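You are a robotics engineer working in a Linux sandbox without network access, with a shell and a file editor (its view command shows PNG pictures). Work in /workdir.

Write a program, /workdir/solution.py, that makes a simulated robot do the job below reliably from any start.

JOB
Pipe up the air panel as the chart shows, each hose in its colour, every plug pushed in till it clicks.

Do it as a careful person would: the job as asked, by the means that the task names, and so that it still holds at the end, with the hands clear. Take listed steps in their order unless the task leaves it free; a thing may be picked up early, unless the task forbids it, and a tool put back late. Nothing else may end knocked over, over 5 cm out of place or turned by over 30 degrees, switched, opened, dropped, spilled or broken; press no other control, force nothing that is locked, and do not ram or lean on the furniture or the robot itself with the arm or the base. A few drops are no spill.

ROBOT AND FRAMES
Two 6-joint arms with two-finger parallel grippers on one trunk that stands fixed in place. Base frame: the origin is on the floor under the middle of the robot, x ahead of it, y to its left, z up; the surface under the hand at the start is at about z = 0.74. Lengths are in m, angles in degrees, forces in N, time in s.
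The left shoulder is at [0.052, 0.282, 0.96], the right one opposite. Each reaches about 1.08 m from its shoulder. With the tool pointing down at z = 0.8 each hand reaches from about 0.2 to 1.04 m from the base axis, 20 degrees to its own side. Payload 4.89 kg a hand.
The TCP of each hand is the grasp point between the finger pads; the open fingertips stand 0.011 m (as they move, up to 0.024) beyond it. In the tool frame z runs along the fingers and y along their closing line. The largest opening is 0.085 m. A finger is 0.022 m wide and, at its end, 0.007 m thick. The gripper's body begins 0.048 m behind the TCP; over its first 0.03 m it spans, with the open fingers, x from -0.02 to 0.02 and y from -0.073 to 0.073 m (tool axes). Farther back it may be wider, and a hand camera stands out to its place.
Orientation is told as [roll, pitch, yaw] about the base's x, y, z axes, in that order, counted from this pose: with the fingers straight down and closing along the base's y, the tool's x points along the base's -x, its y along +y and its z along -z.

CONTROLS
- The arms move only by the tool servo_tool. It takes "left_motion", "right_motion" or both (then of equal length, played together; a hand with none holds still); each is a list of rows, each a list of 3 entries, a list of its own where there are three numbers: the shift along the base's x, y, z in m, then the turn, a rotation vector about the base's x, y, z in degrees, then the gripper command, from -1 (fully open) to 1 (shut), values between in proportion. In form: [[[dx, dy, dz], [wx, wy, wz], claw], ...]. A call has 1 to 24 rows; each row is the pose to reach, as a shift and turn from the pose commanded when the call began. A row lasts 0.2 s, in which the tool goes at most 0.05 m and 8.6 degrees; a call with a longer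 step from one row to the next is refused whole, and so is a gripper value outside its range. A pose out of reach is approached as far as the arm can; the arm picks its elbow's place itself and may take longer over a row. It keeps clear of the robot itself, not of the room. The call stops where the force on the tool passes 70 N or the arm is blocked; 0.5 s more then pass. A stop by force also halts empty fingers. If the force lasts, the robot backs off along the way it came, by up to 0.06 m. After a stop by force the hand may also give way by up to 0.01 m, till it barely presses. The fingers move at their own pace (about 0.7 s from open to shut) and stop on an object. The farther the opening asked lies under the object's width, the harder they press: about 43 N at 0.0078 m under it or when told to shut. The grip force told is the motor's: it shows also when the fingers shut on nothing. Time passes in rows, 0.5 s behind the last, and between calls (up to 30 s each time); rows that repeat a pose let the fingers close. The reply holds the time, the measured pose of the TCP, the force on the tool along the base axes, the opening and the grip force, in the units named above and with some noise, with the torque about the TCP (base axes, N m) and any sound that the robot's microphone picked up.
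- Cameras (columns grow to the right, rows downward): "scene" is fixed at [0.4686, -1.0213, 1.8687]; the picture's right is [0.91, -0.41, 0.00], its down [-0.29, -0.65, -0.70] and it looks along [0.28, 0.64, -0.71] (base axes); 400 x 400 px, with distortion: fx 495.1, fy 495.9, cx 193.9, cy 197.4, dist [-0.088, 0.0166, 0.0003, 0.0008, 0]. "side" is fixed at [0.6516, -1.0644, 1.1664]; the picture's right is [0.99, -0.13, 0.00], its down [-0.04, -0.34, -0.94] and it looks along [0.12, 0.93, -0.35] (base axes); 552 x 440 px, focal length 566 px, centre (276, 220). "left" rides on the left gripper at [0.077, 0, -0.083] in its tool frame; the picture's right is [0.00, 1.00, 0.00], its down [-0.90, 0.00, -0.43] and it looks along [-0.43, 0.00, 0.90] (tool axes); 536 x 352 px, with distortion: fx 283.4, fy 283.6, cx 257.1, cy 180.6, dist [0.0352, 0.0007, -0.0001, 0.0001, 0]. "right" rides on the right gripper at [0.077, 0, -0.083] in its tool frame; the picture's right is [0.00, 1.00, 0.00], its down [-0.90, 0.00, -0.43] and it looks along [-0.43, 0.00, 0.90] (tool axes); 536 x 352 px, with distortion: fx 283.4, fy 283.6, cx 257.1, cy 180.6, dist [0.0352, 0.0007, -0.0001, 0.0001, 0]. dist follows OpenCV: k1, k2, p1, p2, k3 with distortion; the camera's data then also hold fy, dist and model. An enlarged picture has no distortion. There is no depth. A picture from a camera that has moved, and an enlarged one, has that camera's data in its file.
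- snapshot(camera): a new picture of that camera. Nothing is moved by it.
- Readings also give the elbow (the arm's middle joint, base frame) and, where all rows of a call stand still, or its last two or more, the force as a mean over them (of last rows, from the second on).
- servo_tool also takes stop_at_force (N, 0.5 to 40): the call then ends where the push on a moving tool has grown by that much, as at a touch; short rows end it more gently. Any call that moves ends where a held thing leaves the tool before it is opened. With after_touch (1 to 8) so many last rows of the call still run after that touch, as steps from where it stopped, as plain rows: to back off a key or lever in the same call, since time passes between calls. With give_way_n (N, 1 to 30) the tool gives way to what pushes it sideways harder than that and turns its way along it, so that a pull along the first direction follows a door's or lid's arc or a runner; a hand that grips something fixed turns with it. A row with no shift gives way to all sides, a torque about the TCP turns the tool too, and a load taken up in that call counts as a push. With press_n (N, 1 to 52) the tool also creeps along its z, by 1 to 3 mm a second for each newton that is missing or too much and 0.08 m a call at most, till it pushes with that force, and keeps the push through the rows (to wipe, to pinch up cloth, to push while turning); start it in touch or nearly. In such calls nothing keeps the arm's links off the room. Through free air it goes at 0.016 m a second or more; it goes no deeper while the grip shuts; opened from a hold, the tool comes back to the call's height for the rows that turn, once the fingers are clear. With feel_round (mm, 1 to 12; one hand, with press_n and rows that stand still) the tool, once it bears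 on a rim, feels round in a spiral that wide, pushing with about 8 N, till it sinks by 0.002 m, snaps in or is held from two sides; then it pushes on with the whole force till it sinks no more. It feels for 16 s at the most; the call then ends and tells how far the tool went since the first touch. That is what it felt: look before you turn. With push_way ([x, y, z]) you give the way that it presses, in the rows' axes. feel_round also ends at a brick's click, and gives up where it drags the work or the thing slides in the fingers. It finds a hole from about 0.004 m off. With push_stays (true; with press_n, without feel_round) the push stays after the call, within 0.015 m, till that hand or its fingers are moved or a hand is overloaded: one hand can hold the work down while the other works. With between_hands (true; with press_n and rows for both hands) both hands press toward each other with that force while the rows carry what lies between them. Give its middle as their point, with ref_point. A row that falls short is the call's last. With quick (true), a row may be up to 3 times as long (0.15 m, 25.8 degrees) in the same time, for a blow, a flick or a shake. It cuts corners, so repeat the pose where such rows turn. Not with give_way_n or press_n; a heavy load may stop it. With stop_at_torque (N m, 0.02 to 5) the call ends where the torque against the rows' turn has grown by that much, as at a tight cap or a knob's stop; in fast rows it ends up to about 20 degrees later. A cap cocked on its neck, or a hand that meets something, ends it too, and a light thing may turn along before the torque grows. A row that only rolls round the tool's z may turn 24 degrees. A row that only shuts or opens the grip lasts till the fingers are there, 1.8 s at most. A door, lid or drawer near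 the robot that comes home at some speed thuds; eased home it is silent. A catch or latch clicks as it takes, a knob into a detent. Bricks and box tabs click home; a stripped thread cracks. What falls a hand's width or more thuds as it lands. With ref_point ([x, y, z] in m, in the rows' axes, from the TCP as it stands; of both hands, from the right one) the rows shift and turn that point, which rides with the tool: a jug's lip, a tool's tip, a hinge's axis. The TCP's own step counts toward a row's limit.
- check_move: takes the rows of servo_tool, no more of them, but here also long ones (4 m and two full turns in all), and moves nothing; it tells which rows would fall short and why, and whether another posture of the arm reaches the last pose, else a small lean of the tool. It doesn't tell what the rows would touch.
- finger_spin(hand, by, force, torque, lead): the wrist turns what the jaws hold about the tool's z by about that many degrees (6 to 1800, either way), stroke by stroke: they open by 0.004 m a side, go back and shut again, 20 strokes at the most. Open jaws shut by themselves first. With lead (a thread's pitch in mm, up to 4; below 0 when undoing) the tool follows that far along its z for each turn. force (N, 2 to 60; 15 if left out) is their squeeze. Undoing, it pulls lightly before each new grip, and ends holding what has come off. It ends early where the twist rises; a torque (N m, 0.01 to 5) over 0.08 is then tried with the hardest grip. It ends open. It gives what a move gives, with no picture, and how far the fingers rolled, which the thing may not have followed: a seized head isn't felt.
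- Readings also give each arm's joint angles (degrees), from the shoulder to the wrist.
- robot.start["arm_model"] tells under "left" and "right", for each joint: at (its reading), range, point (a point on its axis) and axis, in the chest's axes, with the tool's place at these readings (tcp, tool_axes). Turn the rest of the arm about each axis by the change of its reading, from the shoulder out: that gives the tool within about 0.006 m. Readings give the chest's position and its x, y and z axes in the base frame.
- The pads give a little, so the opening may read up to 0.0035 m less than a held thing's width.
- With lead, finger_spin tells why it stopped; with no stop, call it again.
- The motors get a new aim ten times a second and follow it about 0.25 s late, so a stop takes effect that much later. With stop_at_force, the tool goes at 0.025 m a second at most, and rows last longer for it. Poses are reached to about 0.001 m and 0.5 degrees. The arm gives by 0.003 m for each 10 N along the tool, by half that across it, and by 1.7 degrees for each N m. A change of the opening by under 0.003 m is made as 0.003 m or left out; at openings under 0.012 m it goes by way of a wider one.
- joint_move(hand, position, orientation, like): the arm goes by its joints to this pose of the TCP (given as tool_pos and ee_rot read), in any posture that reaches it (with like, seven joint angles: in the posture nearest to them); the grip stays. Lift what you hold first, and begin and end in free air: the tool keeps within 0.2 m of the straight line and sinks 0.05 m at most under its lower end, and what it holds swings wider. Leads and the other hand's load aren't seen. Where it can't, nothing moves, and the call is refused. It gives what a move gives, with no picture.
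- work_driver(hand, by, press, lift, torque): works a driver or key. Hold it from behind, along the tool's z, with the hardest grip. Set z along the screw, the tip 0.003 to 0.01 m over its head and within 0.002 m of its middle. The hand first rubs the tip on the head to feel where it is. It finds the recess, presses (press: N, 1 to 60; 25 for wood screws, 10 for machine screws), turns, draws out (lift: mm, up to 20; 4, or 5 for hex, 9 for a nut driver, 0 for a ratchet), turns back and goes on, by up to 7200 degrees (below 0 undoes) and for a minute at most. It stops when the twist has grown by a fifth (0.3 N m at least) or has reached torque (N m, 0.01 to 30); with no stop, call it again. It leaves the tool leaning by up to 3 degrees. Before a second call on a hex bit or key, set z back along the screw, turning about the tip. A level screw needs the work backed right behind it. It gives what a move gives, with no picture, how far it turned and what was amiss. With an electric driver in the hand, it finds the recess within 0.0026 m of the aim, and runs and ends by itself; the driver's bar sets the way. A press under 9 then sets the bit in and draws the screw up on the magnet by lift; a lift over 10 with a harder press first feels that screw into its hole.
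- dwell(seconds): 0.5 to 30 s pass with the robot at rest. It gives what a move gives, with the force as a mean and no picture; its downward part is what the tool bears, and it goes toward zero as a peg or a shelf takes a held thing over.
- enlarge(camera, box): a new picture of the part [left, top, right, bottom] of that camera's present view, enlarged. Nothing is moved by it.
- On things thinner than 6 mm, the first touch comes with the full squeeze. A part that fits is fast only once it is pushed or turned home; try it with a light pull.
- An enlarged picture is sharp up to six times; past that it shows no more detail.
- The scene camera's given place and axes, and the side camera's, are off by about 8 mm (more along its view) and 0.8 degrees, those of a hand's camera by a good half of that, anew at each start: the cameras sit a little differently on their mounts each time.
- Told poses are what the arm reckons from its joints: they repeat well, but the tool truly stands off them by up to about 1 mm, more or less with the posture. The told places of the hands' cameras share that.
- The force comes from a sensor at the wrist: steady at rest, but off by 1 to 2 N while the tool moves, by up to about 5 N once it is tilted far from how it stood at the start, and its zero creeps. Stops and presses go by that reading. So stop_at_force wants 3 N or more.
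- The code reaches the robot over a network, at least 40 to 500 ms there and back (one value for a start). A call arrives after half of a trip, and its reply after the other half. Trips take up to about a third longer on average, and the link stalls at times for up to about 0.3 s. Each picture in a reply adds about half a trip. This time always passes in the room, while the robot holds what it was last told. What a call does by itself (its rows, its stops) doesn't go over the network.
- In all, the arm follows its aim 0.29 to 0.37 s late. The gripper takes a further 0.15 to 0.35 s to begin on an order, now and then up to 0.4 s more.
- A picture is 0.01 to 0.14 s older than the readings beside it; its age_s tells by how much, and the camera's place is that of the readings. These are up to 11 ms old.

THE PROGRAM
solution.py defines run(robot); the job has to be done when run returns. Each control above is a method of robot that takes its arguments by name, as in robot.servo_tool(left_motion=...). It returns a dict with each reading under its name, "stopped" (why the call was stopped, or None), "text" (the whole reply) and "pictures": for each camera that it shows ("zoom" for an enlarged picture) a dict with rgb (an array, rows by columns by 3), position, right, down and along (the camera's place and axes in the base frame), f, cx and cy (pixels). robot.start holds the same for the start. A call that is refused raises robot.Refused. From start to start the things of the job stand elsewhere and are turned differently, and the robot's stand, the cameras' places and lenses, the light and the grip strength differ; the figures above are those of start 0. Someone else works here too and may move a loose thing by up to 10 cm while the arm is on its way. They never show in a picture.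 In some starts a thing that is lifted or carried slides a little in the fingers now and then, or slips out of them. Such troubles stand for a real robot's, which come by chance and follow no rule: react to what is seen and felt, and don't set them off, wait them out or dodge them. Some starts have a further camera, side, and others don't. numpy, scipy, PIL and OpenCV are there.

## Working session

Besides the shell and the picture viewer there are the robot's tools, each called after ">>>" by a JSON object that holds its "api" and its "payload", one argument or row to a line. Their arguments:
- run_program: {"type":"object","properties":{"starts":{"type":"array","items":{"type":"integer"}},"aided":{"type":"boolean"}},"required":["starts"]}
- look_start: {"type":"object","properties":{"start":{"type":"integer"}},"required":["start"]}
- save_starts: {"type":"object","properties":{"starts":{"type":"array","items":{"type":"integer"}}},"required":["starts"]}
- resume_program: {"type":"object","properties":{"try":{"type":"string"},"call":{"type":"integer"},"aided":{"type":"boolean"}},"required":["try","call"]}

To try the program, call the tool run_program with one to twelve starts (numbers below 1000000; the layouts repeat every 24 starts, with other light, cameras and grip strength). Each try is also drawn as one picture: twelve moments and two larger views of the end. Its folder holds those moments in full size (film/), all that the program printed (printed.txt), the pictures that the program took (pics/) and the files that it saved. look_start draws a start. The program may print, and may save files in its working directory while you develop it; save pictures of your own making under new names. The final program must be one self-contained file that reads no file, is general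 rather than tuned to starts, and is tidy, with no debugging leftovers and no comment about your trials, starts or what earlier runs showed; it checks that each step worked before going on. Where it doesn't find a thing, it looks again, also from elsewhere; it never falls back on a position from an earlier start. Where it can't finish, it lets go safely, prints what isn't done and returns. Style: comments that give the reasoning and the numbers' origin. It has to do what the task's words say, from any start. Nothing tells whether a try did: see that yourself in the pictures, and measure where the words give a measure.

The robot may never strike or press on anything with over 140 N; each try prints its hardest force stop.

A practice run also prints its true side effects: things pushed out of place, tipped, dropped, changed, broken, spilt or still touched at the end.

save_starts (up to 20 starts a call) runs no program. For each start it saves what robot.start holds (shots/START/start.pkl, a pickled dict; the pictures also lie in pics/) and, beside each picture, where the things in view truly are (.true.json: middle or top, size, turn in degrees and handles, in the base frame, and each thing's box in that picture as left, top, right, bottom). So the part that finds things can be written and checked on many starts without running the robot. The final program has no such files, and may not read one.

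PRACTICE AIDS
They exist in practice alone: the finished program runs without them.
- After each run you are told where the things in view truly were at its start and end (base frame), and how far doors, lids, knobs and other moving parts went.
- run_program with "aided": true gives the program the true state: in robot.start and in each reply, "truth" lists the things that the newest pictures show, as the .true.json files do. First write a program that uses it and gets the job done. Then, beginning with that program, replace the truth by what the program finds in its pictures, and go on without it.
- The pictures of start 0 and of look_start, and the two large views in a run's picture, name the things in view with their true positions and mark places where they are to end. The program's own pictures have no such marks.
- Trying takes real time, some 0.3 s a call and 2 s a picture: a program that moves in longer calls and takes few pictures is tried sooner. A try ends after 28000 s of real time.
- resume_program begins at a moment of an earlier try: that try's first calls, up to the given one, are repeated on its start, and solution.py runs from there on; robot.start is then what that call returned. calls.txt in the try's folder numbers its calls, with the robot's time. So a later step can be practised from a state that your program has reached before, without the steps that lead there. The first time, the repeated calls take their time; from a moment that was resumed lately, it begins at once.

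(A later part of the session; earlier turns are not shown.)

```bash
cd /workdir; ls; ls runs | tail -20; wc -l src/*; cat build.sh; cat src/p1*.py
```

```text
build.sh
e.py
ev.py
kv.py
lib0.py
mont.py
pics
runs
sh.sh
shots
solution.py
src
start0
t1.py
t10.py
t11.py
t12.py
t13.py
t14.py
t2.py
t3.py
t4.py
t5.py
t6.py
t7.py
t8.py
t9.py
tmp
tr.py
truth.py
003_start0
004_start0
005_start0
006_start0
007_start0
008_start0
009_start0
010_start1
010_start10
010_start14
010_start17
010_start2
010_start21
010_start5
010_start6
011_start0
011_start2
   25 src/dbg.py
   20 src/e.py
  279 src/p1.py
  511 src/p2.py
  114 src/p3.py
  165 src/p4.py
  602 src/p5.py
 1716 total
#!/bin/sh
# ./build.sh [extra part]  -> solution.py with logging;  ./build.sh final -> stripped
cd /workdir/src
P=$(ls p[0-9].py)
if [ "$1" = final ]; then cat $P | grep -v '#DBG' > ../solution.py; else cat $P dbg.py $1 > ../solution.py; fi
"""Pipe up the air panel as its chart shows.

Each arm serves the half of the panel on its own side. A plug is taken from the bench with the
hand slanted along it, so that a quarter turn stands it stem down with the hose clear of the
palm. While the first plug of a hose goes to its port, the other end is trailed out beside the
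panel, where it can be taken in the same way. Everything is found with the hand cameras, which
are first calibrated on the panel's own ports.

Lengths are in m, angles in degrees, forces in N, all in the base frame unless said otherwise.
"""
import itertools

import cv2
import numpy as np
from scipy.optimize import least_squares
from scipy.spatial.transform import Rotation
import pickle  #DBG

# ---------------------------------------------------------------------------------------------
# The parts, as measured from enlarged pictures
# ---------------------------------------------------------------------------------------------

BENCH_Z = 0.74      # given with the job; only a first guess, the ports give the true height
PORT_H = 0.054      # top of a port's blue ring over the bench
RING_R = 0.0085
RING_H = 0.003
PLATE_H = 0.006

# Panel frame: origin on the bench midway between the two AIR ports, u away from the robot,
# v to its left. Side +1 is the pusher half (left), -1 the gate half (right).
PORTS = {(side, name): (u, side * v) for side in (1, -1) for name, u, v in (
    ("AIR", 0, 0.023), ("P", 0, 0.107), ("A", 0, 0.150), ("B", 0, 0.193),
    ("OUT", 0.105, 0.085), ("IN", 0.105, 0.220 if side > 0 else 0.180))}
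PLATE = (-0.055, 0.155, -0.31, 0.31)
# What stands on the plate, as boxes: u from, u to, v from, v to, height over the bench.
BRIGHT_FIXTURES = [
    (0.100, 0.141, -0.008, 0.008, 0.032),       # brass inlet
    (0.079, 0.131, 0.260, 0.272, 0.040),        # yellow plates on the cylinders' rods
    (0.079, 0.131, -0.232, -0.220, 0.040),
]
FIXTURES = BRIGHT_FIXTURES + [
    (-0.020, 0.020, -0.042, 0.042, 0.036),      # AIR block
    (0.020, 0.100, -0.022, 0.022, 0.046),       # regulator
    (0.052, 0.088, -0.018, 0.018, 0.058),       # its gauge
    (-0.015, 0.015, 0.090, 0.258, 0.042),       # valves with their coils and buttons
    (-0.015, 0.015, -0.258, -0.090, 0.042),
    (0.090, 0.120, 0.072, 0.262, 0.036),        # cylinders with their rods
    (0.090, 0.120, -0.222, -0.072, 0.036),
]

# A plug is a hexagonal body with a steel stem in front and a ferrule for the hose behind.
# Its "centre" is the body's, its "axis" points to the stem's tip.
BODY_HALF = 0.012
BODY_R = 0.0075     # to a corner
BODY_FLAT = 0.0065  # to a flat
CHAMFER = 0.001      # round its back end
TIP = 0.024         # centre to the stem's tip
TAIL = 0.022        # centre to where the hose leaves the ferrule
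# The turned parts, as radius against place along the axis.
STEM = [(0.0140, 0.00285), (0.0185, 0.00285), (0.0229, 0.00285), (TIP, 0.0018)]
FERRULE = [(-0.0130, 0.0047), (-0.0188, 0.0042), (-TAIL, 0.0027)]
HOSE_LEN = 0.285
HOSE_R = 0.002

# Hue ranges of the three plastics. The ports' rings are a paler blue within the same range.
HUES = {"blue": (198, 248), "green": (118, 172), "orange": (8, 38)}

UP = np.array([0.0, 0.0, 1.0])


class Setback(Exception):
    """A step did not work out; the state has to be looked at again before going on."""


# ---------------------------------------------------------------------------------------------
# Geometry
# ---------------------------------------------------------------------------------------------

def unit(v):
    v = np.asarray(v, float)
    return v / np.maximum(np.linalg.norm(v, axis=-1, keepdims=True), 1e-12)


def dist(a, b):
    return np.linalg.norm(np.asarray(a) - np.asarray(b), axis=-1)


def turn(axis, angle):
    return Rotation.from_rotvec(unit(axis) * np.radians(angle)).as_matrix()


def turn_between(start, end):
    """Rotation vector, in degrees, that takes orientation start to end."""
    return Rotation.from_matrix(end @ start.T).as_rotvec(degrees=True)


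def angle_between(a, b):
    return np.degrees(np.arccos(np.clip(unit(a) @ unit(b), -1, 1)))


def level(azimuth):
    """The level unit vector at this angle from the base's x."""
    return np.array([np.cos(np.radians(azimuth)), np.sin(np.radians(azimuth)), 0.0])


def azimuth_of(v):
    return np.degrees(np.arctan2(v[1], v[0]))


def frame(z, x):
    """Orientation with this z axis and its x axis as near to x as can be."""
    z = unit(z)
    x = unit(x - z * (x @ z))
    return np.stack([x, np.cross(z, x), z], 1)


def slanted(azimuth, tilt):
    """Tool leaning by tilt from straight down toward azimuth, its closing line level.

    With a positive tilt the camera hangs under the hand, with a negative one it rides on top.
    """
    c, s = np.cos(np.radians(tilt)), np.sin(np.radians(tilt))
    return frame(level(azimuth) * s - UP * c, -level(azimuth) * c - UP * s)


def blend(start, end, t):
    """The pose at fraction t of the straight way between two poses (position, orientation)."""
    part = Rotation.from_rotvec(turn_between(start[1], end[1]) * t, degrees=True).as_matrix()
    return start[0] + (end[0] - start[0]) * t, part @ start[1]


class Linkage:
    """Kinematics of one arm, sized from the robot's own arm model.

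    The left arm mirrors the right one, so both are worked out as a right arm. The wrist is kept
    in the posture that it starts in, which is the one that reaches farthest.
    """

    def __init__(self, start, name):
        model = start["arm_model"][name]
        used = [0, 1, 3, 4, 5, 6]   # the model's third joint is a dummy
        self.mirror = np.diag([1.0, -1.0 if name == "left" else 1.0, 1.0])
        point = np.array(model["point"])[used] @ self.mirror
        axis = np.array(model["axis"])[used] @ self.mirror
        across = axis[1] * np.sign(axis[1, 1])

        def span(a, b):
            return np.linalg.norm((b - a) - across * ((b - a) @ across))

        self.base = point[0] + np.array(start["chest position"]) @ self.mirror
        self.upper, self.fore = span(point[0], point[2]), span(point[2], point[3])
        self.offset = (point[4] - point[0]) @ across
        self.knuckle = abs((point[5] - point[4]) @ axis[4])
        self.hand = abs((np.array(model["tcp"]) @ self.mirror - point[4]) @ axis[5])
        self.low, self.high = np.array(model["range"])[used].T
        self.foot = self.base @ self.mirror

    def forward(self, joints):
        """For rows of joint angles: TCPs, orientations, and points along forearm and wrist."""
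        q = np.radians(np.atleast_2d(joints)).T[:, :, None]
        out = np.cos(q[0]) * [1, 0, 0] + np.sin(q[0]) * [0, 1, 0]
        side = np.cross(UP, out)
        elbow = self.base + self.upper * (np.sin(q[1]) * out + np.cos(q[1]) * UP)
        wrist = elbow + self.fore * (np.sin(q[1] + q[2]) * out + np.cos(q[1] + q[2]) * UP)
        dip = q[1] + q[2] - q[3]
        link = np.cos(dip) * out - np.sin(dip) * UP
        z = side * np.cos(q[4]) - (np.sin(dip) * out + np.cos(dip) * UP) * np.sin(q[4])
        x = -link * np.cos(q[5]) - np.cross(z, link) * np.sin(q[5])
        bend = wrist + self.offset * side
        tcp = bend + self.knuckle * link + self.hand * z
        limb = [elbow + (wrist - elbow) * t for t in (0.4, 0.6, 0.8)]
        limb += [wrist - 0.02 * side, (wrist + bend) / 2, bend - 0.02 * link, bend + 0.04 * link]
        axes = np.stack([x, np.cross(z, x), z], 2)
        return tcp @ self.mirror, self.mirror @ axes @ self.mirror, np.stack(limb, 1) @ self.mirror

    def inverse(self, pose, spare=0.0):
        """Joint angles for a pose, or None. spare keeps that many degrees more off the limits."""
        p, axes = self.mirror @ pose[0], self.mirror @ pose[1] @ self.mirror
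        x, z = axes[:, 0], axes[:, 2]
        w = p - self.hand * z - self.base
        radius = np.hypot(w[0], w[1])
        if radius < 2 * self.offset:
            return None
        swing = np.arctan2(w[1], w[0]) - np.arcsin(self.offset / radius)
        out = np.array([np.cos(swing), np.sin(swing), 0.0])
        side = np.array([-out[1], out[0], 0.0])
        if abs(z @ side) > 0.95:    # near where two wrist axes line up and the joints race
            return None
        dip = np.arctan2(-z @ out, -z[2])
        link = np.cos(dip) * out - np.sin(dip) * UP
        w = w - self.knuckle * link
        ahead, high = w @ out, w[2]
        cos = (ahead**2 + high**2 - self.upper**2 - self.fore**2) / (2 * self.upper * self.fore)
        if abs(cos) > 1:
            return None
        elbow = np.arccos(cos)
        lift = np.arctan2(ahead, high) - np.arctan2(self.fore * np.sin(elbow),
                                                    self.upper + self.fore * cos)
        q = np.degrees([swing, lift, elbow, lift + elbow - dip, np.arccos(z @ side),
                        np.arctan2(-x @ np.cross(z, link), -x @ link)])
        # A nearly straight elbow leaves no reach for corrections, so it gets the widest berth.
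        margin = np.array([2, 2, 6, 2, 2, 2]) + spare * np.array([1, 1, 2, 1, 1, 1])
        return q if np.all(q > self.low + margin) and np.all(q < self.high - 2 - spare) else None


class View:
    """A picture with its camera. fix is the mount's error: shift and turn in camera axes."""

    def __init__(self, picture, fix=None):
        self.picture = picture
        self.rgb = np.asarray(picture["rgb"])
        self.position = np.array(picture["position"], float)
        self.axes = frame(unit(picture["along"]), np.array(picture["right"], float))
        if fix is not None:
            self.position = self.position + self.axes @ fix[:3]
            self.axes = self.axes @ Rotation.from_rotvec(fix[3:]).as_matrix()
        self.focal = np.array([picture["f"], picture.get("fy", picture["f"])], float)
        # The camera's data count from the picture's corner, array indices from a pixel's middle.
        self.centre = np.array([picture["cx"], picture["cy"]], float) - 0.5
        self.lens = np.array(picture.get("dist", np.zeros(5)), float)
        self.size = np.array(self.rgb.shape[1::-1])
        self.tints = {}
        self.hidden = {colour: False for colour in HUES}

    def distort(self, xy):
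        k1, k2, p1, p2, k3 = self.lens
        x, y = xy[..., 0], xy[..., 1]
        r = np.minimum(x * x + y * y, 2.0)  # the lens model only holds within the picture
        gain = 1 + r * (k1 + r * (k2 + r * k3))
        return np.stack([x * gain + 2 * p1 * x * y + p2 * (r + 2 * x * x),
                         y * gain + p1 * (r + 2 * y * y) + 2 * p2 * x * y], -1)

    def project(self, points):
        local = (np.asarray(points) - self.position) @ self.axes
        xy = local[..., :2] / np.maximum(local[..., 2:], 1e-3)
        return self.centre + self.focal * self.distort(xy)

    def ray(self, pixels):
        seen = (np.asarray(pixels, float) - self.centre) / self.focal
        xy = seen
        for _ in range(8):
            xy = xy + seen - self.distort(xy)
        return unit(xy @ self.axes[:, :2].T + self.axes[:, 2])

    def at_height(self, pixels, z):
        """Where the pixels' rays meet the level z; far away for rays that do not point down."""
        ray = self.ray(pixels)
        return self.position + ray * ((z - self.position[2]) / np.minimum(ray[..., 2:], -0.02))

    def scale(self, points):
        """Pixels per metre at these points."""
        return self.focal[0] / np.maximum((np.asarray(points) - self.position) @ self.axes[:, 2], 1e-3)

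    def shows(self, points, border=2):
        pixels = self.project(points)
        return np.all((pixels > border) & (pixels < self.size - 1 - border), axis=-1)

    def tint(self, colour):
        """Per pixel, how strongly it has this colour: 0 for grey or another hue, about 0.7 for
        the plastic, in sun or shade alike."""
        if colour not in self.tints:
            rgb = cv2.GaussianBlur(self.rgb.astype(np.float32), (0, 0), 0.7)
            hue = cv2.cvtColor(rgb, cv2.COLOR_RGB2HSV)[..., 0]
            top = rgb.max(2)
            low, high = HUES[colour]
            gate = np.clip(np.minimum(hue - low, high - hue) / 6 + 0.5, 0, 1)
            self.tints[colour] = gate * (top - rgb.min(2)) / (top + 18)  # 18 mutes dark grain
        return self.tints[colour]

    def blueness(self):
        return cv2.GaussianBlur(self.rgb[..., 2].astype(np.float32) - self.rgb[..., 0], (0, 0), 0.7)

    def loose(self, colour):
        """The tint, less the parts that are marked as showing something else of that colour."""
        return self.tint(colour) * ~np.asarray(self.hidden[colour])

    def mask(self, colour):
        # Grey things under a colour cast stay below 0.25, plastic in glare above 0.4.
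        return (self.loose(colour) > 0.34).astype(np.uint8)
```

```bash
cd /workdir; cat src/p2*.py
```

```text
# ---------------------------------------------------------------------------------------------
# Finding the panel, and calibrating a hand camera on it
# ---------------------------------------------------------------------------------------------

def sample(image, pixels):
    """An image's values at any array of pixel positions; 0 outside it."""
    flat = np.clip(pixels, -9, 9999).reshape(-1, 2).astype(np.float32)
    block = np.resize(flat, (len(flat) // 256 + 1, 256, 2))     # remap wants a picture's shape
    values = cv2.remap(image, block, None, cv2.INTER_LINEAR).reshape(-1, *image.shape[2:])
    return values[:len(flat)].reshape(pixels.shape[:-1] + image.shape[2:])


def circle(count):
    angles = np.arange(count) * 2 * np.pi / count
    return np.stack([np.cos(angles), np.sin(angles), 0 * angles], 1)


class Panel:
    """Where the panel stands: its origin on the bench and its yaw."""

    def __init__(self, origin, yaw):
        self.origin, self.yaw = np.array(origin, float), yaw
        self.axes = turn(UP, yaw)
        self.bench = self.origin[2]

    def at(self, u, v, height=0.0):
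        return self.origin + self.axes @ [u, v, height]

    def local(self, points):
        return (np.asarray(points) - self.origin) @ self.axes

    def port(self, key):
        """The middle of a port's mouth."""
        return self.at(*PORTS[key], PORT_H)

    def floor(self, points):
        """Height of what a loose thing rests on at these points: the plate or the bench."""
        u, v, _ = np.moveaxis(self.local(points), -1, 0)
        on_plate = (u > PLATE[0]) & (u < PLATE[1]) & (v > PLATE[2]) & (v < PLATE[3])
        return self.bench + PLATE_H * on_plate


def find_panel(view):
    """The panel from the pattern of its rings, or None if too few of them show."""
    corners = view.at_height(view.size * np.array([[0, 0], [0, 1], [1, 0], [1, 1]]), BENCH_Z + PORT_H)
    low, high = np.clip([corners.min(0), corners.max(0)], [0.2, -1, 0], [1.2, 1, 1])
    x, y = np.meshgrid(np.arange(low[0], high[0], 0.001), np.arange(low[1], high[1], 0.001), indexing="ij")
    grid = np.stack([x, y, np.full_like(x, BENCH_Z + PORT_H)], -1)
    blue = sample(view.blueness(), view.project(grid))
    # On this millimetre plan a ring is blue all round at 5 mm from its middle, and not at 15 mm.
    ring, beyond = (np.sort([np.roll(blue, np.round(r * d[:2]).astype(int), (0, 1))
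                             for d in circle(12)], axis=0) for r in (5, 15))
    score = cv2.GaussianBlur(ring[2] - beyond[-2], (0, 0), 1.5)
    peaks = (score > 12) & (score == cv2.dilate(score, np.ones((21, 21))))
    rings = grid[peaks][np.argsort(-score[peaks])[:20]] @ [1, 1j, 0]
    ports = np.array(list(PORTS.values())) @ [1, 1j]
    best, most = None, 5
    for a, b in itertools.combinations(rings, 2):
        for p, q in itertools.permutations(ports, 2):
            # The uncalibrated camera may misjudge sizes by 5 %; the panel faces the robot.
            spin = (b - a) / (q - p)
            if abs(q - p) > 0.08 and abs(abs(spin) - 1) < 0.06 and spin.real > 0.5:
                origin = (a + b - (p + q) * spin) / 2
                gaps = np.abs(origin + ports[:, None] * spin - rings).min(1)
                hits = np.clip(1.2 - gaps / 0.008, 0, 1).sum()
                if hits > most:
                    best = Panel([origin.real, origin.imag, BENCH_Z], np.angle(spin, deg=True))
                    most = hits
    return best


def find_mouth(view, guess, within):
    """The middle of the port's mouth that lies within so far of guess, or None if it is hidden.

    It goes by the ring's inner edge, 4.1 mm from the middle, where white turns blue. That edge
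    lies flat in the ring's top, so unlike the outline it is a true circle from any side.
    """
    if not view.shows(guess, RING_R * view.scale(guess)):
        return None
    blue = view.blueness()
    spokes = circle(24)
    steps = np.arange(-within, within + 1e-6, 0.0005)
    tries = guess + np.array([[dx, dy, 0] for dx in steps for dy in steps])
    inner, outer = (sample(blue, view.project(tries[:, None] + r * spokes)) for r in (0.0028, 0.0057))
    contrast = np.quantile(outer - inner, 0.3, axis=1)
    if contrast.max() < 20:
        return None
    middle = tries[contrast.argmax()]
    radii = np.linspace(0.0024, 0.0060, 37)
    for _ in range(3):
        profile = sample(blue, view.project(middle + spokes[:, None] * radii[:, None]))
        rise = np.clip(np.diff(profile), 0, None) ** 2 + 1e-9
        edge = rise @ (radii[1:] + radii[:-1]) / 2 / rise.sum(1)
        clear = profile[:, -5:].mean(1) - profile[:, :5].mean(1) > 0.5 * contrast.max()
        if clear.sum() < 17:
            return None
        terms = (spokes + UP)[clear]
        fit = np.linalg.lstsq(terms, edge[clear], rcond=None)[0]
        middle = middle + fit * [1, 1, 0]
    round_enough = np.std(terms @ fit - edge[clear]) < 0.0003 and abs(fit[2] - 0.0041) < 0.0007
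    return middle if round_enough else None


def calibrate(sightings, panel):
    """Fit the camera mount's error and the panel's place to sightings (picture, port, pixel).

    Returns the mount's fix, the panel, and the typical miss in m.
    """
    def misses(x):
        fitted = Panel(x[6:9], x[9])
        views = {id(picture): View(picture, x[:6]) for picture, _, _ in sightings}
        return np.array([(views[id(picture)].project(fitted.port(key)) - pixel)
                         / views[id(picture)].scale(fitted.port(key)) for picture, key, pixel in sightings])

    def residuals(x):
        # Told poses are true to a few tenths of a millimetre; mounts to 5 mm and half a degree.
        return np.concatenate([misses(x).ravel() / 0.0003, x[:3] / 0.005, x[3:6] / 0.009])

    first = np.concatenate([np.zeros(6), panel.origin, [panel.yaw]])
    x = least_squares(residuals, first, loss="soft_l1", f_scale=2, x_scale=[0.001] * 9 + [0.1]).x
    return x[:6], Panel(x[6:9], x[9]), np.median(np.linalg.norm(misses(x), axis=1))


# ---------------------------------------------------------------------------------------------
# Reading the chart
# ---------------------------------------------------------------------------------------------

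class Chart:
    """Where the chart stands: the middle of its lower edge and its yaw.

    It is an A3 board that leans back, and shows the panel from above with the front edge down.
    """
    WIDTH, HEIGHT, LEAN = 0.424, 0.303, 30
    # Each port's dot on the board: off it, to the left of the middle, up from the lower edge.
    DOTS = np.array([[0, 0.731 * v, 0.099 + 1.045 * u] for u, v in PORTS.values()])

    def __init__(self, origin, yaw):
        self.origin, self.yaw = np.array(origin, float), yaw
        self.axes = turn(UP, yaw) @ turn([0, 1, 0], self.LEAN)

    def at(self, points):
        return self.origin + np.asarray(points) @ self.axes.T

    def outline(self):
        half = self.WIDTH / 2
        return self.at([[0, -half, 0], [0, half, 0], [0, half, self.HEIGHT], [0, -half, self.HEIGHT]])


def coloured_lines(view):
    """Each thin coloured stroke in the picture: its colour and the pixels of its two ends."""
    lines = []
    for colour in HUES:
        # Taking off the local ground keeps a colour cast on the paper from counting.
        stroke = cv2.morphologyEx(view.tint(colour), cv2.MORPH_TOPHAT, np.ones((17, 17))) > 0.17
        for contour in cv2.findContours(stroke.astype(np.uint8), cv2.RETR_EXTERNAL, cv2.CHAIN_APPROX_NONE)[0]:
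            hull = cv2.convexHull(contour)[:, 0].astype(float)
            spans = dist(hull[:, None], hull)
            if spans.max() > 0.035 * view.focal[0] and cv2.contourArea(contour) > 8:
                lines.append((colour, hull[list(np.unravel_index(spans.argmax(), spans.shape))]))
    return lines


def read_chart(view, bench):
    """The chart and its list of (colour, port, port); None unless every port has its line."""
    lines = coloured_lines(view)
    if len(lines) < len(PORTS) // 2:
        return None
    ends = np.concatenate([pixels for _, pixels in lines])
    canvas = np.ones(view.rgb.shape[:2], np.uint8)
    canvas[ends[:, 1].astype(int), ends[:, 0].astype(int)] = 0
    nearness = np.clip(1 - cv2.distanceTransform(canvas, cv2.DIST_L2, 3) / (0.035 * view.focal[0]), 0, 1)
    places = np.array([[x, y, bench] for x in np.arange(0.8, 1.45, 0.012) for y in np.arange(-0.6, 0.6, 0.012)])
    guesses = []
    for yaw in range(-45, 46, 5):
        score = sample(nearness, view.project(places[:, None] + Chart([0, 0, 0], yaw).at(Chart.DOTS))).sum(1)
        guesses.append((score.max(), *places[score.argmax(), :2], yaw))

    def misses(x):
        """From each dot to each end of a line, in m on the board."""
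        dots = Chart([x[0], x[1], bench], x[2]).at(Chart.DOTS)
        return (view.project(dots)[:, None] - ends) / view.scale(dots)[:, None, None]

    def residuals(x):
        offsets = misses(x)
        return offsets[np.arange(len(offsets)), np.linalg.norm(offsets, axis=2).argmin(1)].ravel()

    x = least_squares(residuals, max(guesses)[1:], loss="soft_l1", f_scale=0.004, x_scale=[0.01, 0.01, 3]).x
    gaps = np.linalg.norm(misses(x), axis=2).T.reshape(len(lines), 2, -1)
    keys = list(PORTS)
    # Dots are 31 mm apart at the least, so an end within 13 mm of one is beyond doubt.
    wiring = [(colour, *(keys[k] for k in gap.argmin(1)))
              for (colour, _), gap in zip(lines, gaps) if gap.min(1).max() < 0.013]
    if sorted(key for _, *pair in wiring for key in pair) != sorted(keys):
        return None
    return Chart([x[0], x[1], bench], x[2]), wiring


# ---------------------------------------------------------------------------------------------
# Finding and measuring plugs
# ---------------------------------------------------------------------------------------------

class Plug:
    """A plug's pose. The columns of axes run to the stem's tip, to a corner and to a flat."""
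    RIM = BODY_R * circle(6)[:, [2, 0, 1]]
    FRONT = RIM + [BODY_HALF, 0, 0]
    SHOULDER = RIM - [BODY_HALF - CHAMFER, 0, 0]
    BACK = RIM * (1 - CHAMFER / BODY_R) - [BODY_HALF, 0, 0]
    CORNERS = np.concatenate([FRONT, SHOULDER, BACK])

    def __init__(self, colour, centre, axes):
        self.colour, self.centre, self.axes = colour, np.array(centre, float), axes
        self.axis = axes[:, 0]

    @classmethod
    def lying(cls, colour, centre, azimuth):
        return cls(colour, centre, turn(UP, azimuth))

    def at(self, points):
        return self.centre + np.asarray(points) @ self.axes.T

    def tip(self):
        return self.centre + TIP * self.axis

    def nudged(self, change):
        """Shifted along and turned about its own axes by these six numbers."""
        spin = Rotation.from_rotvec(change[3:], degrees=True).as_matrix()
        return Plug(self.colour, self.at(change[:3]), self.axes @ spin)

    def carried(self, start, end):
        """Where it gets to in a hand that goes from pose start to pose end."""
        spin = end[1] @ start[1].T
        return Plug(self.colour, end[0] + spin @ (self.centre - start[0]), spin @ self.axes)

    def edges(self, eye, held):
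        """The edges that show from eye, in its own axes, as pieces of about 6 mm.

        The body's outline is left out for a held plug, since it sinks into the pads there.
        """
        eye = (eye - self.centre) @ self.axes
        facing = unit(self.RIM + np.roll(self.RIM, -1, 0)) @ eye > BODY_FLAT + 0.15 * np.linalg.norm(eye)
        pieces = []
        for k in range(6):
            if (facing[k] and facing[k - 1]) or ((facing[k] or facing[k - 1]) and not held):
                pieces += [self.RIM[k] + [[x, 0, 0], [x + 0.007, 0, 0]] for x in (-0.010, -0.003, 0.004)]
            if facing[k]:
                pieces += [np.array([[0.9, 0.1], [0.1, 0.9]]) @ ring[[k, (k + 1) % 6]]
                           for ring in (self.FRONT, self.SHOULDER, self.BACK)]
        toward = unit(eye * [0, 1, 1])
        aside = np.cross([1, 0, 0], toward)
        for profile in (STEM, FERRULE):
            for sign in (1, -1):
                flank = [[x, 0, 0] + sign * r * aside for x, r in profile]
                pieces += list(zip(flank, flank[1:]))
            # The two ends lie on the axis, deeper than the body's faces, so they tell the pitch
            # best and count twice.
            x, r = profile[-1]
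            nearer = 1 if x < 0 else np.sign(x - eye[0])
            pieces += [[x, 0, 0] + 0.9 * r * (nearer * toward + np.outer(span, aside))
                       for span in ((-0.6, 0), (0, 0.6))]
        return np.array(pieces)

    def pitch(self):
        """How far the stem points below level."""
        return np.degrees(np.arcsin(-self.axis[2]))

    def flipped(self):
        return self.nudged([0, 0, 0, 0, 0, 180])


def covered(view, points, border=0.0):
    """The part of the picture that the hull of these points covers, with a border in m."""
    canvas = np.zeros(view.rgb.shape[:2], np.uint8)
    pixels = np.clip(view.project(points), -3000, 3000)
    hull = cv2.convexHull(pixels.round().astype(np.int32))
    cv2.fillConvexPoly(canvas, hull, 1)
    if border:
        cv2.polylines(canvas, [hull], True, 1, int(np.clip(2 * border * np.median(view.scale(points)), 1, 250)))
    return canvas > 0


def silhouette(view, plug, within):
    """The corners of the patch of a plug's colour that lies within so far of where it is
    thought to be, or None if there is no such patch."""
    corners = plug.at(plug.CORNERS)
    patch = view.mask(plug.colour) * covered(view, corners, within)
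    disc = cv2.getStructuringElement(cv2.MORPH_ELLIPSE, (int(0.0035 * view.scale(plug.centre)) * 2 + 1,) * 2)
    # Opening wipes out hoses; growing the rest back gives the body its corners again.
    core = cv2.morphologyEx(cv2.morphologyEx(patch, cv2.MORPH_CLOSE, np.ones((3, 3))), cv2.MORPH_OPEN, disc)
    count, labels = cv2.connectedComponents(core)
    if count < 2:
        return None
    inside = np.bincount(labels[covered(view, corners, 0.002)], minlength=count)[1:]
    # A hose that lies across the body cuts its patch in two.
    own = (inside == inside.max()) | (inside > 0.8 * np.bincount(labels.ravel())[1:])
    body = cv2.dilate(np.append(0, own).astype(np.uint8)[labels], disc[::2, ::2]) * patch
    return cv2.convexHull(cv2.findNonZero(body))[:, 0]


def fit_outline(views, plug, spread, within):
    """Fit a plug to its silhouettes in one or more views.

    spread tells how far each of the six numbers of Plug.nudged may be off. Returns the plug and
    the typical miss in m, which is infinite if a view has no such patch.
    """
    hulls = [silhouette(view, plug, within) for view in views]
    if any(hull is None for hull in hulls):
        return plug, np.inf
    ways = circle(32)[:, :2].T
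    extents = [(hull @ ways).max(0) for hull in hulls]
    scale = views[0].scale(plug.centre)

    def misses(x):
        # The seventh number is how far blur has swollen the patch.
        corners = plug.nudged(x[:6] * spread).at(plug.CORNERS)
        return np.ravel([(view.project(corners) @ ways).max(0) + x[6] - extent
                         for view, extent in zip(views, extents)]) / scale

    noise = 0.0003 + 0.5 / scale
    x = least_squares(lambda x: np.concatenate([np.arcsinh(misses(x) / noise), x]), np.zeros(7)).x
    return plug.nudged(x[:6] * spread), np.mean(np.abs(misses(x)))


def hose_behind(view, plug):
    """How much more hose shows behind the ferrule than beyond the stem: about 0.6 if the plug
    is the right way round. The hose leaves the ferrule straight and may bend away soon after."""
    def shown(sign):
        fans = [plug.at([[sign * d, k * (d - 0.016), 0] for k in np.linspace(-0.3, 0.3, 7)])
                for d in (0.025, 0.027, 0.029, 0.032, 0.036, 0.040)]
        return sample(view.loose(plug.colour), view.project(fans)).max(1).mean()

    return shown(-1) - shown(1)


def pinpoint(views, guess, sight):
    """The whole pose of a loose plug from two close views, or None if it doesn't show.

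    guess took it to lie flat on the bench, so it may be anywhere up the line of sight.
    """
    steps = np.arange(-0.024, 0.025, 0.002)
    aside = np.array([[x, y, 0] for x in steps for y in steps])
    rises = np.arange(-0.008, 0.08, 0.002)
    tries = guess.centre + aside[:, None] + np.outer(rises, sight / sight[2])
    # Under this blur a body's middle keeps 0.8 of its colour and a hose 0.3.
    fill = np.min([sample(cv2.GaussianBlur(view.mask(guess.colour).astype(np.float32), (0, 0),
                                           0.005 * view.scale(guess.centre)), view.project(tries))
                   for view in views], axis=0)
    best = (fill - 2 * np.linalg.norm(aside, axis=1)[:, None]).argmax()
    if fill.flat[best] < 0.5:
        return None
    flat = Plug.lying(guess.colour, tries.reshape(-1, 3)[best], azimuth_of(guess.axis))
    spread = np.array([0.01, 0.01, 0.01, 12, 25, 30])
    fits = [fit_outline(views, flat.nudged([0, 0, 0, 0, pitch, 0]), spread, 0.006) for pitch in (0, 30, -30, 60, -60)]
    plug, miss = fit_outline(views, min(fits, key=lambda fit: fit[1])[0], spread, 0.003)
    behind = np.mean([hose_behind(view, plug) for view in views])
    note('pinpoint', plug.centre, round(azimuth_of(plug.axis)), round(plug.pitch(), 1), 'miss', round(miss * 1000, 2), 'behind', round(behind, 2), 'fill', round(fill.flat[best], 2))  #DBG
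    if miss > 0.0011:
        return None
    return plug.flipped() if behind < -0.1 else plug


def match_edges(view, pieces, placed, mean, cover, spread):
    """The numbers that lay a model's edges on the picture's, the share of the edges that then
    show, and a score to compare searches by.

    pieces are straight edges; placed(points, tries) puts the model's points into the room, once
    for each row of numbers. The search starts from a normal cloud (mean, cover) and holds the
    numbers to about spread from 0. Neighbouring edges are only a millimetre apart, so the cloud
    is drawn together round its best rows, rather than one guess pulled to the nearest edges.
    """
    # The square root lifts edges in the shade to the strength of those in the sun.
    image = np.sqrt(view.rgb.astype(np.float32) + 10)
    spots = (pieces[:, :1] + np.linspace(0, 1, 7)[:, None] * (pieces[:, 1:] - pieces[:, :1])).reshape(-1, 3)
    first = placed(spots, mean[None])[0]
    scale = np.mean(view.scale(first))
    drawn = view.project(first).reshape(len(pieces), 7, 2)
    across = unit(drawn[:, -1] - drawn[:, 0]) @ [[0, 1], [-1, 0]]

    def strength(slopes, tries, aside=0.0):
        pixels = view.project(placed(spots, tries)).reshape(len(tries), *drawn.shape) + aside * across[:, None]
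        rise = sum(sample(slope, pixels).mean(2) * across[:, [k]] for k, slope in enumerate(slopes))
        return np.linalg.norm(rise, axis=2) * max(1, 0.00013 * scale)

    dice = np.random.default_rng(0)
    for blur in np.geomspace(0.00025, 0.00009, 20):
        slopes = np.gradient(cv2.GaussianBlur(image, (0, 0), max(0.7, blur * scale)), axis=(1, 0))
        tries = dice.multivariate_normal(mean, cover, 700, method="eigh")
        score = 4 * np.log1p(strength(slopes, tries) / 0.06).sum(1) - 0.5 * np.sum((tries / spread) ** 2, axis=1)
        steps = tries[np.argsort(-score)[:40]] - mean
        mean, cover = mean + steps.mean(0), 0.15 * cover + 0.85 * steps.T @ steps / len(steps)
    beside = max(2.5, 0.0004 * scale)
    before, on, after = (strength(slopes, mean[None], d)[0] for d in (-beside, 0, beside))
    return mean, np.mean(on > 0.02 + 1.1 * np.maximum(before, after)), score.max()


def fit_edges(view, plug, prior, spread, held):
    """Refine a plug whose outline is about right; returns it with match_edges' share and score."""
    def placed(points, tries):
        spin = Rotation.from_rotvec(tries[:, 3:], degrees=True).as_matrix()
        return prior.at(points @ spin.transpose(0, 2, 1) + tries[:, None, :3])

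    mean = np.concatenate([plug.centre - prior.centre, turn_between(prior.axes, plug.axes)]).reshape(2, 3) @ prior.axes
    # The outline leaves the distance, the roll and the pitch open, and fixes the rest well.
    sight = np.concatenate([unit(plug.centre - view.position) @ prior.axes, np.zeros(3)])
    cover = np.diag([0.0005, 0.0005, 0.0005, 5, 5, 1.5]) ** 2 + np.outer(sight, sight) * 0.002**2
    change, *quality = match_edges(view, plug.edges(view.position, held), placed, mean.ravel(), cover, spread)
    return prior.nudged(change), *quality


def fit_held(view, prior):
    """The plug between the pads, near prior, and the share of its edges that show.

    It may have slid or swung in the pads' plane, so the search starts from several pitches.
    """
    spread = np.array([0.005, 0.002, 0.003, 8, 10, 1.5])
    closing = unit(view.axes[:, 0])
    fits = []
    for swings in ((0, 11, -11), (24, -24, 38, -38)):
        for swing in swings:
            first = Plug(prior.colour, prior.centre, turn(closing, swing) @ prior.axes)
            outline, miss = fit_outline([view], first, spread * [1, 1, 1, 0.1, 0.1, 0.5], 0.010)
            if miss == np.inf:
                return prior, 0.0
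            fits.append(fit_edges(view, outline, prior, spread, True))
        plug, share, _ = max(fits, key=lambda fit: fit[2])
        if share > 0.65 and angle_between(plug.axis, prior.axis) < 14:
            break
    return plug, share


def fit_ring(view, guess):
    """The middle of a port's mouth from close by, and the share of the ring's edges that show.

    The ring's size in the picture gives its distance, as the plug's gives the plug's, so what
    error is left in the camera's place is the same for both and drops out.
    """
    toward = unit((view.position - guess) * [1, 1, 0])
    rim = circle(16) @ np.stack([toward, np.cross(UP, toward), UP]) * RING_R / np.cos(np.pi / 16) ** 0.67
    top = np.stack([rim, np.roll(rim, -1, 0)], 1)
    near = top[top.mean(1) @ toward > 0.3 * RING_R]
    flanks = [sign * RING_R * np.cross(UP, toward) - np.outer(span, UP)
              for sign in (1, -1) for span in ((0.0003, RING_H / 2), (RING_H / 2, RING_H - 0.0003))]
    pieces = np.concatenate([top, near - UP * RING_H, flanks])
    shift, share, _ = match_edges(view, pieces, lambda points, tries: guess + points + tries[:, None],
                                  np.zeros(3), np.eye(3) * 0.0012**2, np.full(3, 0.0012))
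    return guess + shift, share


def find_lying(view, panel):
    """The plugs that lie in view, and points of the loose hoses by colour."""
    rim = view.size * np.array([[a, b] for a in (0, 0.5, 1) for b in (0, 0.5, 1)])
    rim = view.at_height(rim, panel.bench)
    low, high = np.clip([rim.min(0), rim.max(0)], view.position - 0.45, view.position + 0.45)
    x, y = np.meshgrid(np.arange(low[0], high[0], 0.001), np.arange(low[1], high[1], 0.001), indexing="ij")
    grid = np.stack([x, y, x], -1)
    grid[..., 2] = panel.floor(grid) + BODY_FLAT
    pixels = view.project(grid)
    # On this millimetre plan a body fills 22 by 12 cells, and its colour ends short of 38 by 22.
    cells = np.mgrid[-24:25, -24:25]
    templates = {}
    for azimuth in range(0, 180, 15):
        along, aside = (np.abs(np.tensordot(level(a)[:2], cells, 1)) for a in (azimuth, azimuth + 90))
        parts = [(along < 11) & (aside < 6), (along < 12) & (aside > 10.5) & (aside < 14),
                 (along > 17.5) & (along < 21) & (aside < 7)]
        templates[azimuth] = sum(w * part / part.sum() for w, part in zip((1, -0.6, -0.6), parts))
    plugs, hoses = [], {}
    for colour in HUES:
        plan = sample(view.mask(colour).astype(np.float32), pixels)
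        hoses[colour] = grid[::2, ::2][plan[::2, ::2] > 0.5] - UP * (BODY_FLAT - HOSE_R)
        scores = np.array([cv2.filter2D(plan, -1, t, borderType=cv2.BORDER_CONSTANT) for t in templates.values()])
        score = cv2.GaussianBlur(scores.max(0), (0, 0), 1.5)
        for i, j in np.argwhere((score > 0.5) & (score == cv2.dilate(score, np.ones((19, 19))))):
            plug = Plug.lying(colour, grid[i, j], list(templates)[scores[:, i, j].argmax()])
            plug, miss = fit_outline([view], plug, [0.004, 0.004, 0.001, 3, 2, 15], 0.004)
            if miss > 0.002 or not view.shows(plug.at(plug.CORNERS)).all():
                continue
            behind = hose_behind(view, plug)
            plug = plug.flipped() if behind < 0 else plug
            plug.doubtful = abs(behind) < 0.2 or miss > 0.0013
            if all(dist(plug.centre, other.centre) > 0.008 for other in plugs):
                plugs.append(plug)
    return plugs, hoses


def joined(view, colour, start, end):
    """Whether a hose runs from one point to the other. Gaps as long as a ferrule are bridged."""
    reach = int(0.007 * view.scale(start)) * 2 + 1
    strokes = cv2.dilate((view.tint(colour) > 0.28).astype(np.uint8),
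                         cv2.getStructuringElement(cv2.MORPH_ELLIPSE, (reach, reach)))
    labels = cv2.connectedComponents(strokes)[1]
    near = [set(labels[covered(view, point + 0.001 * circle(4), 0.006)]) - {0} for point in (start, end)]
    return bool(near[0] & near[1])


def hide_fixed(view, panel, chart, filled):
    """Mark where colour in the picture belongs to the chart, the panel or a seated plug."""
    def hide(colour, points):
        if view.shows(points, -30).any():
            view.hidden[colour] = view.hidden[colour] | covered(view, points, 0.002)

    if chart:
        view.hidden = dict.fromkeys(HUES, covered(view, chart.outline(), 0.003))
    for key in PORTS:
        rim = panel.port(key) + RING_R * circle(8)
        hide("blue", np.concatenate([rim, rim - RING_H * UP]))
        if key in filled:
            hide(filled[key], np.concatenate([rim, rim + 2 * BODY_HALF * UP]))
    for box in BRIGHT_FIXTURES:
        hide("orange", np.array([panel.at(*c) for c in itertools.product(box[:2], box[2:4], (0.012, box[4]))]))
    return view
```

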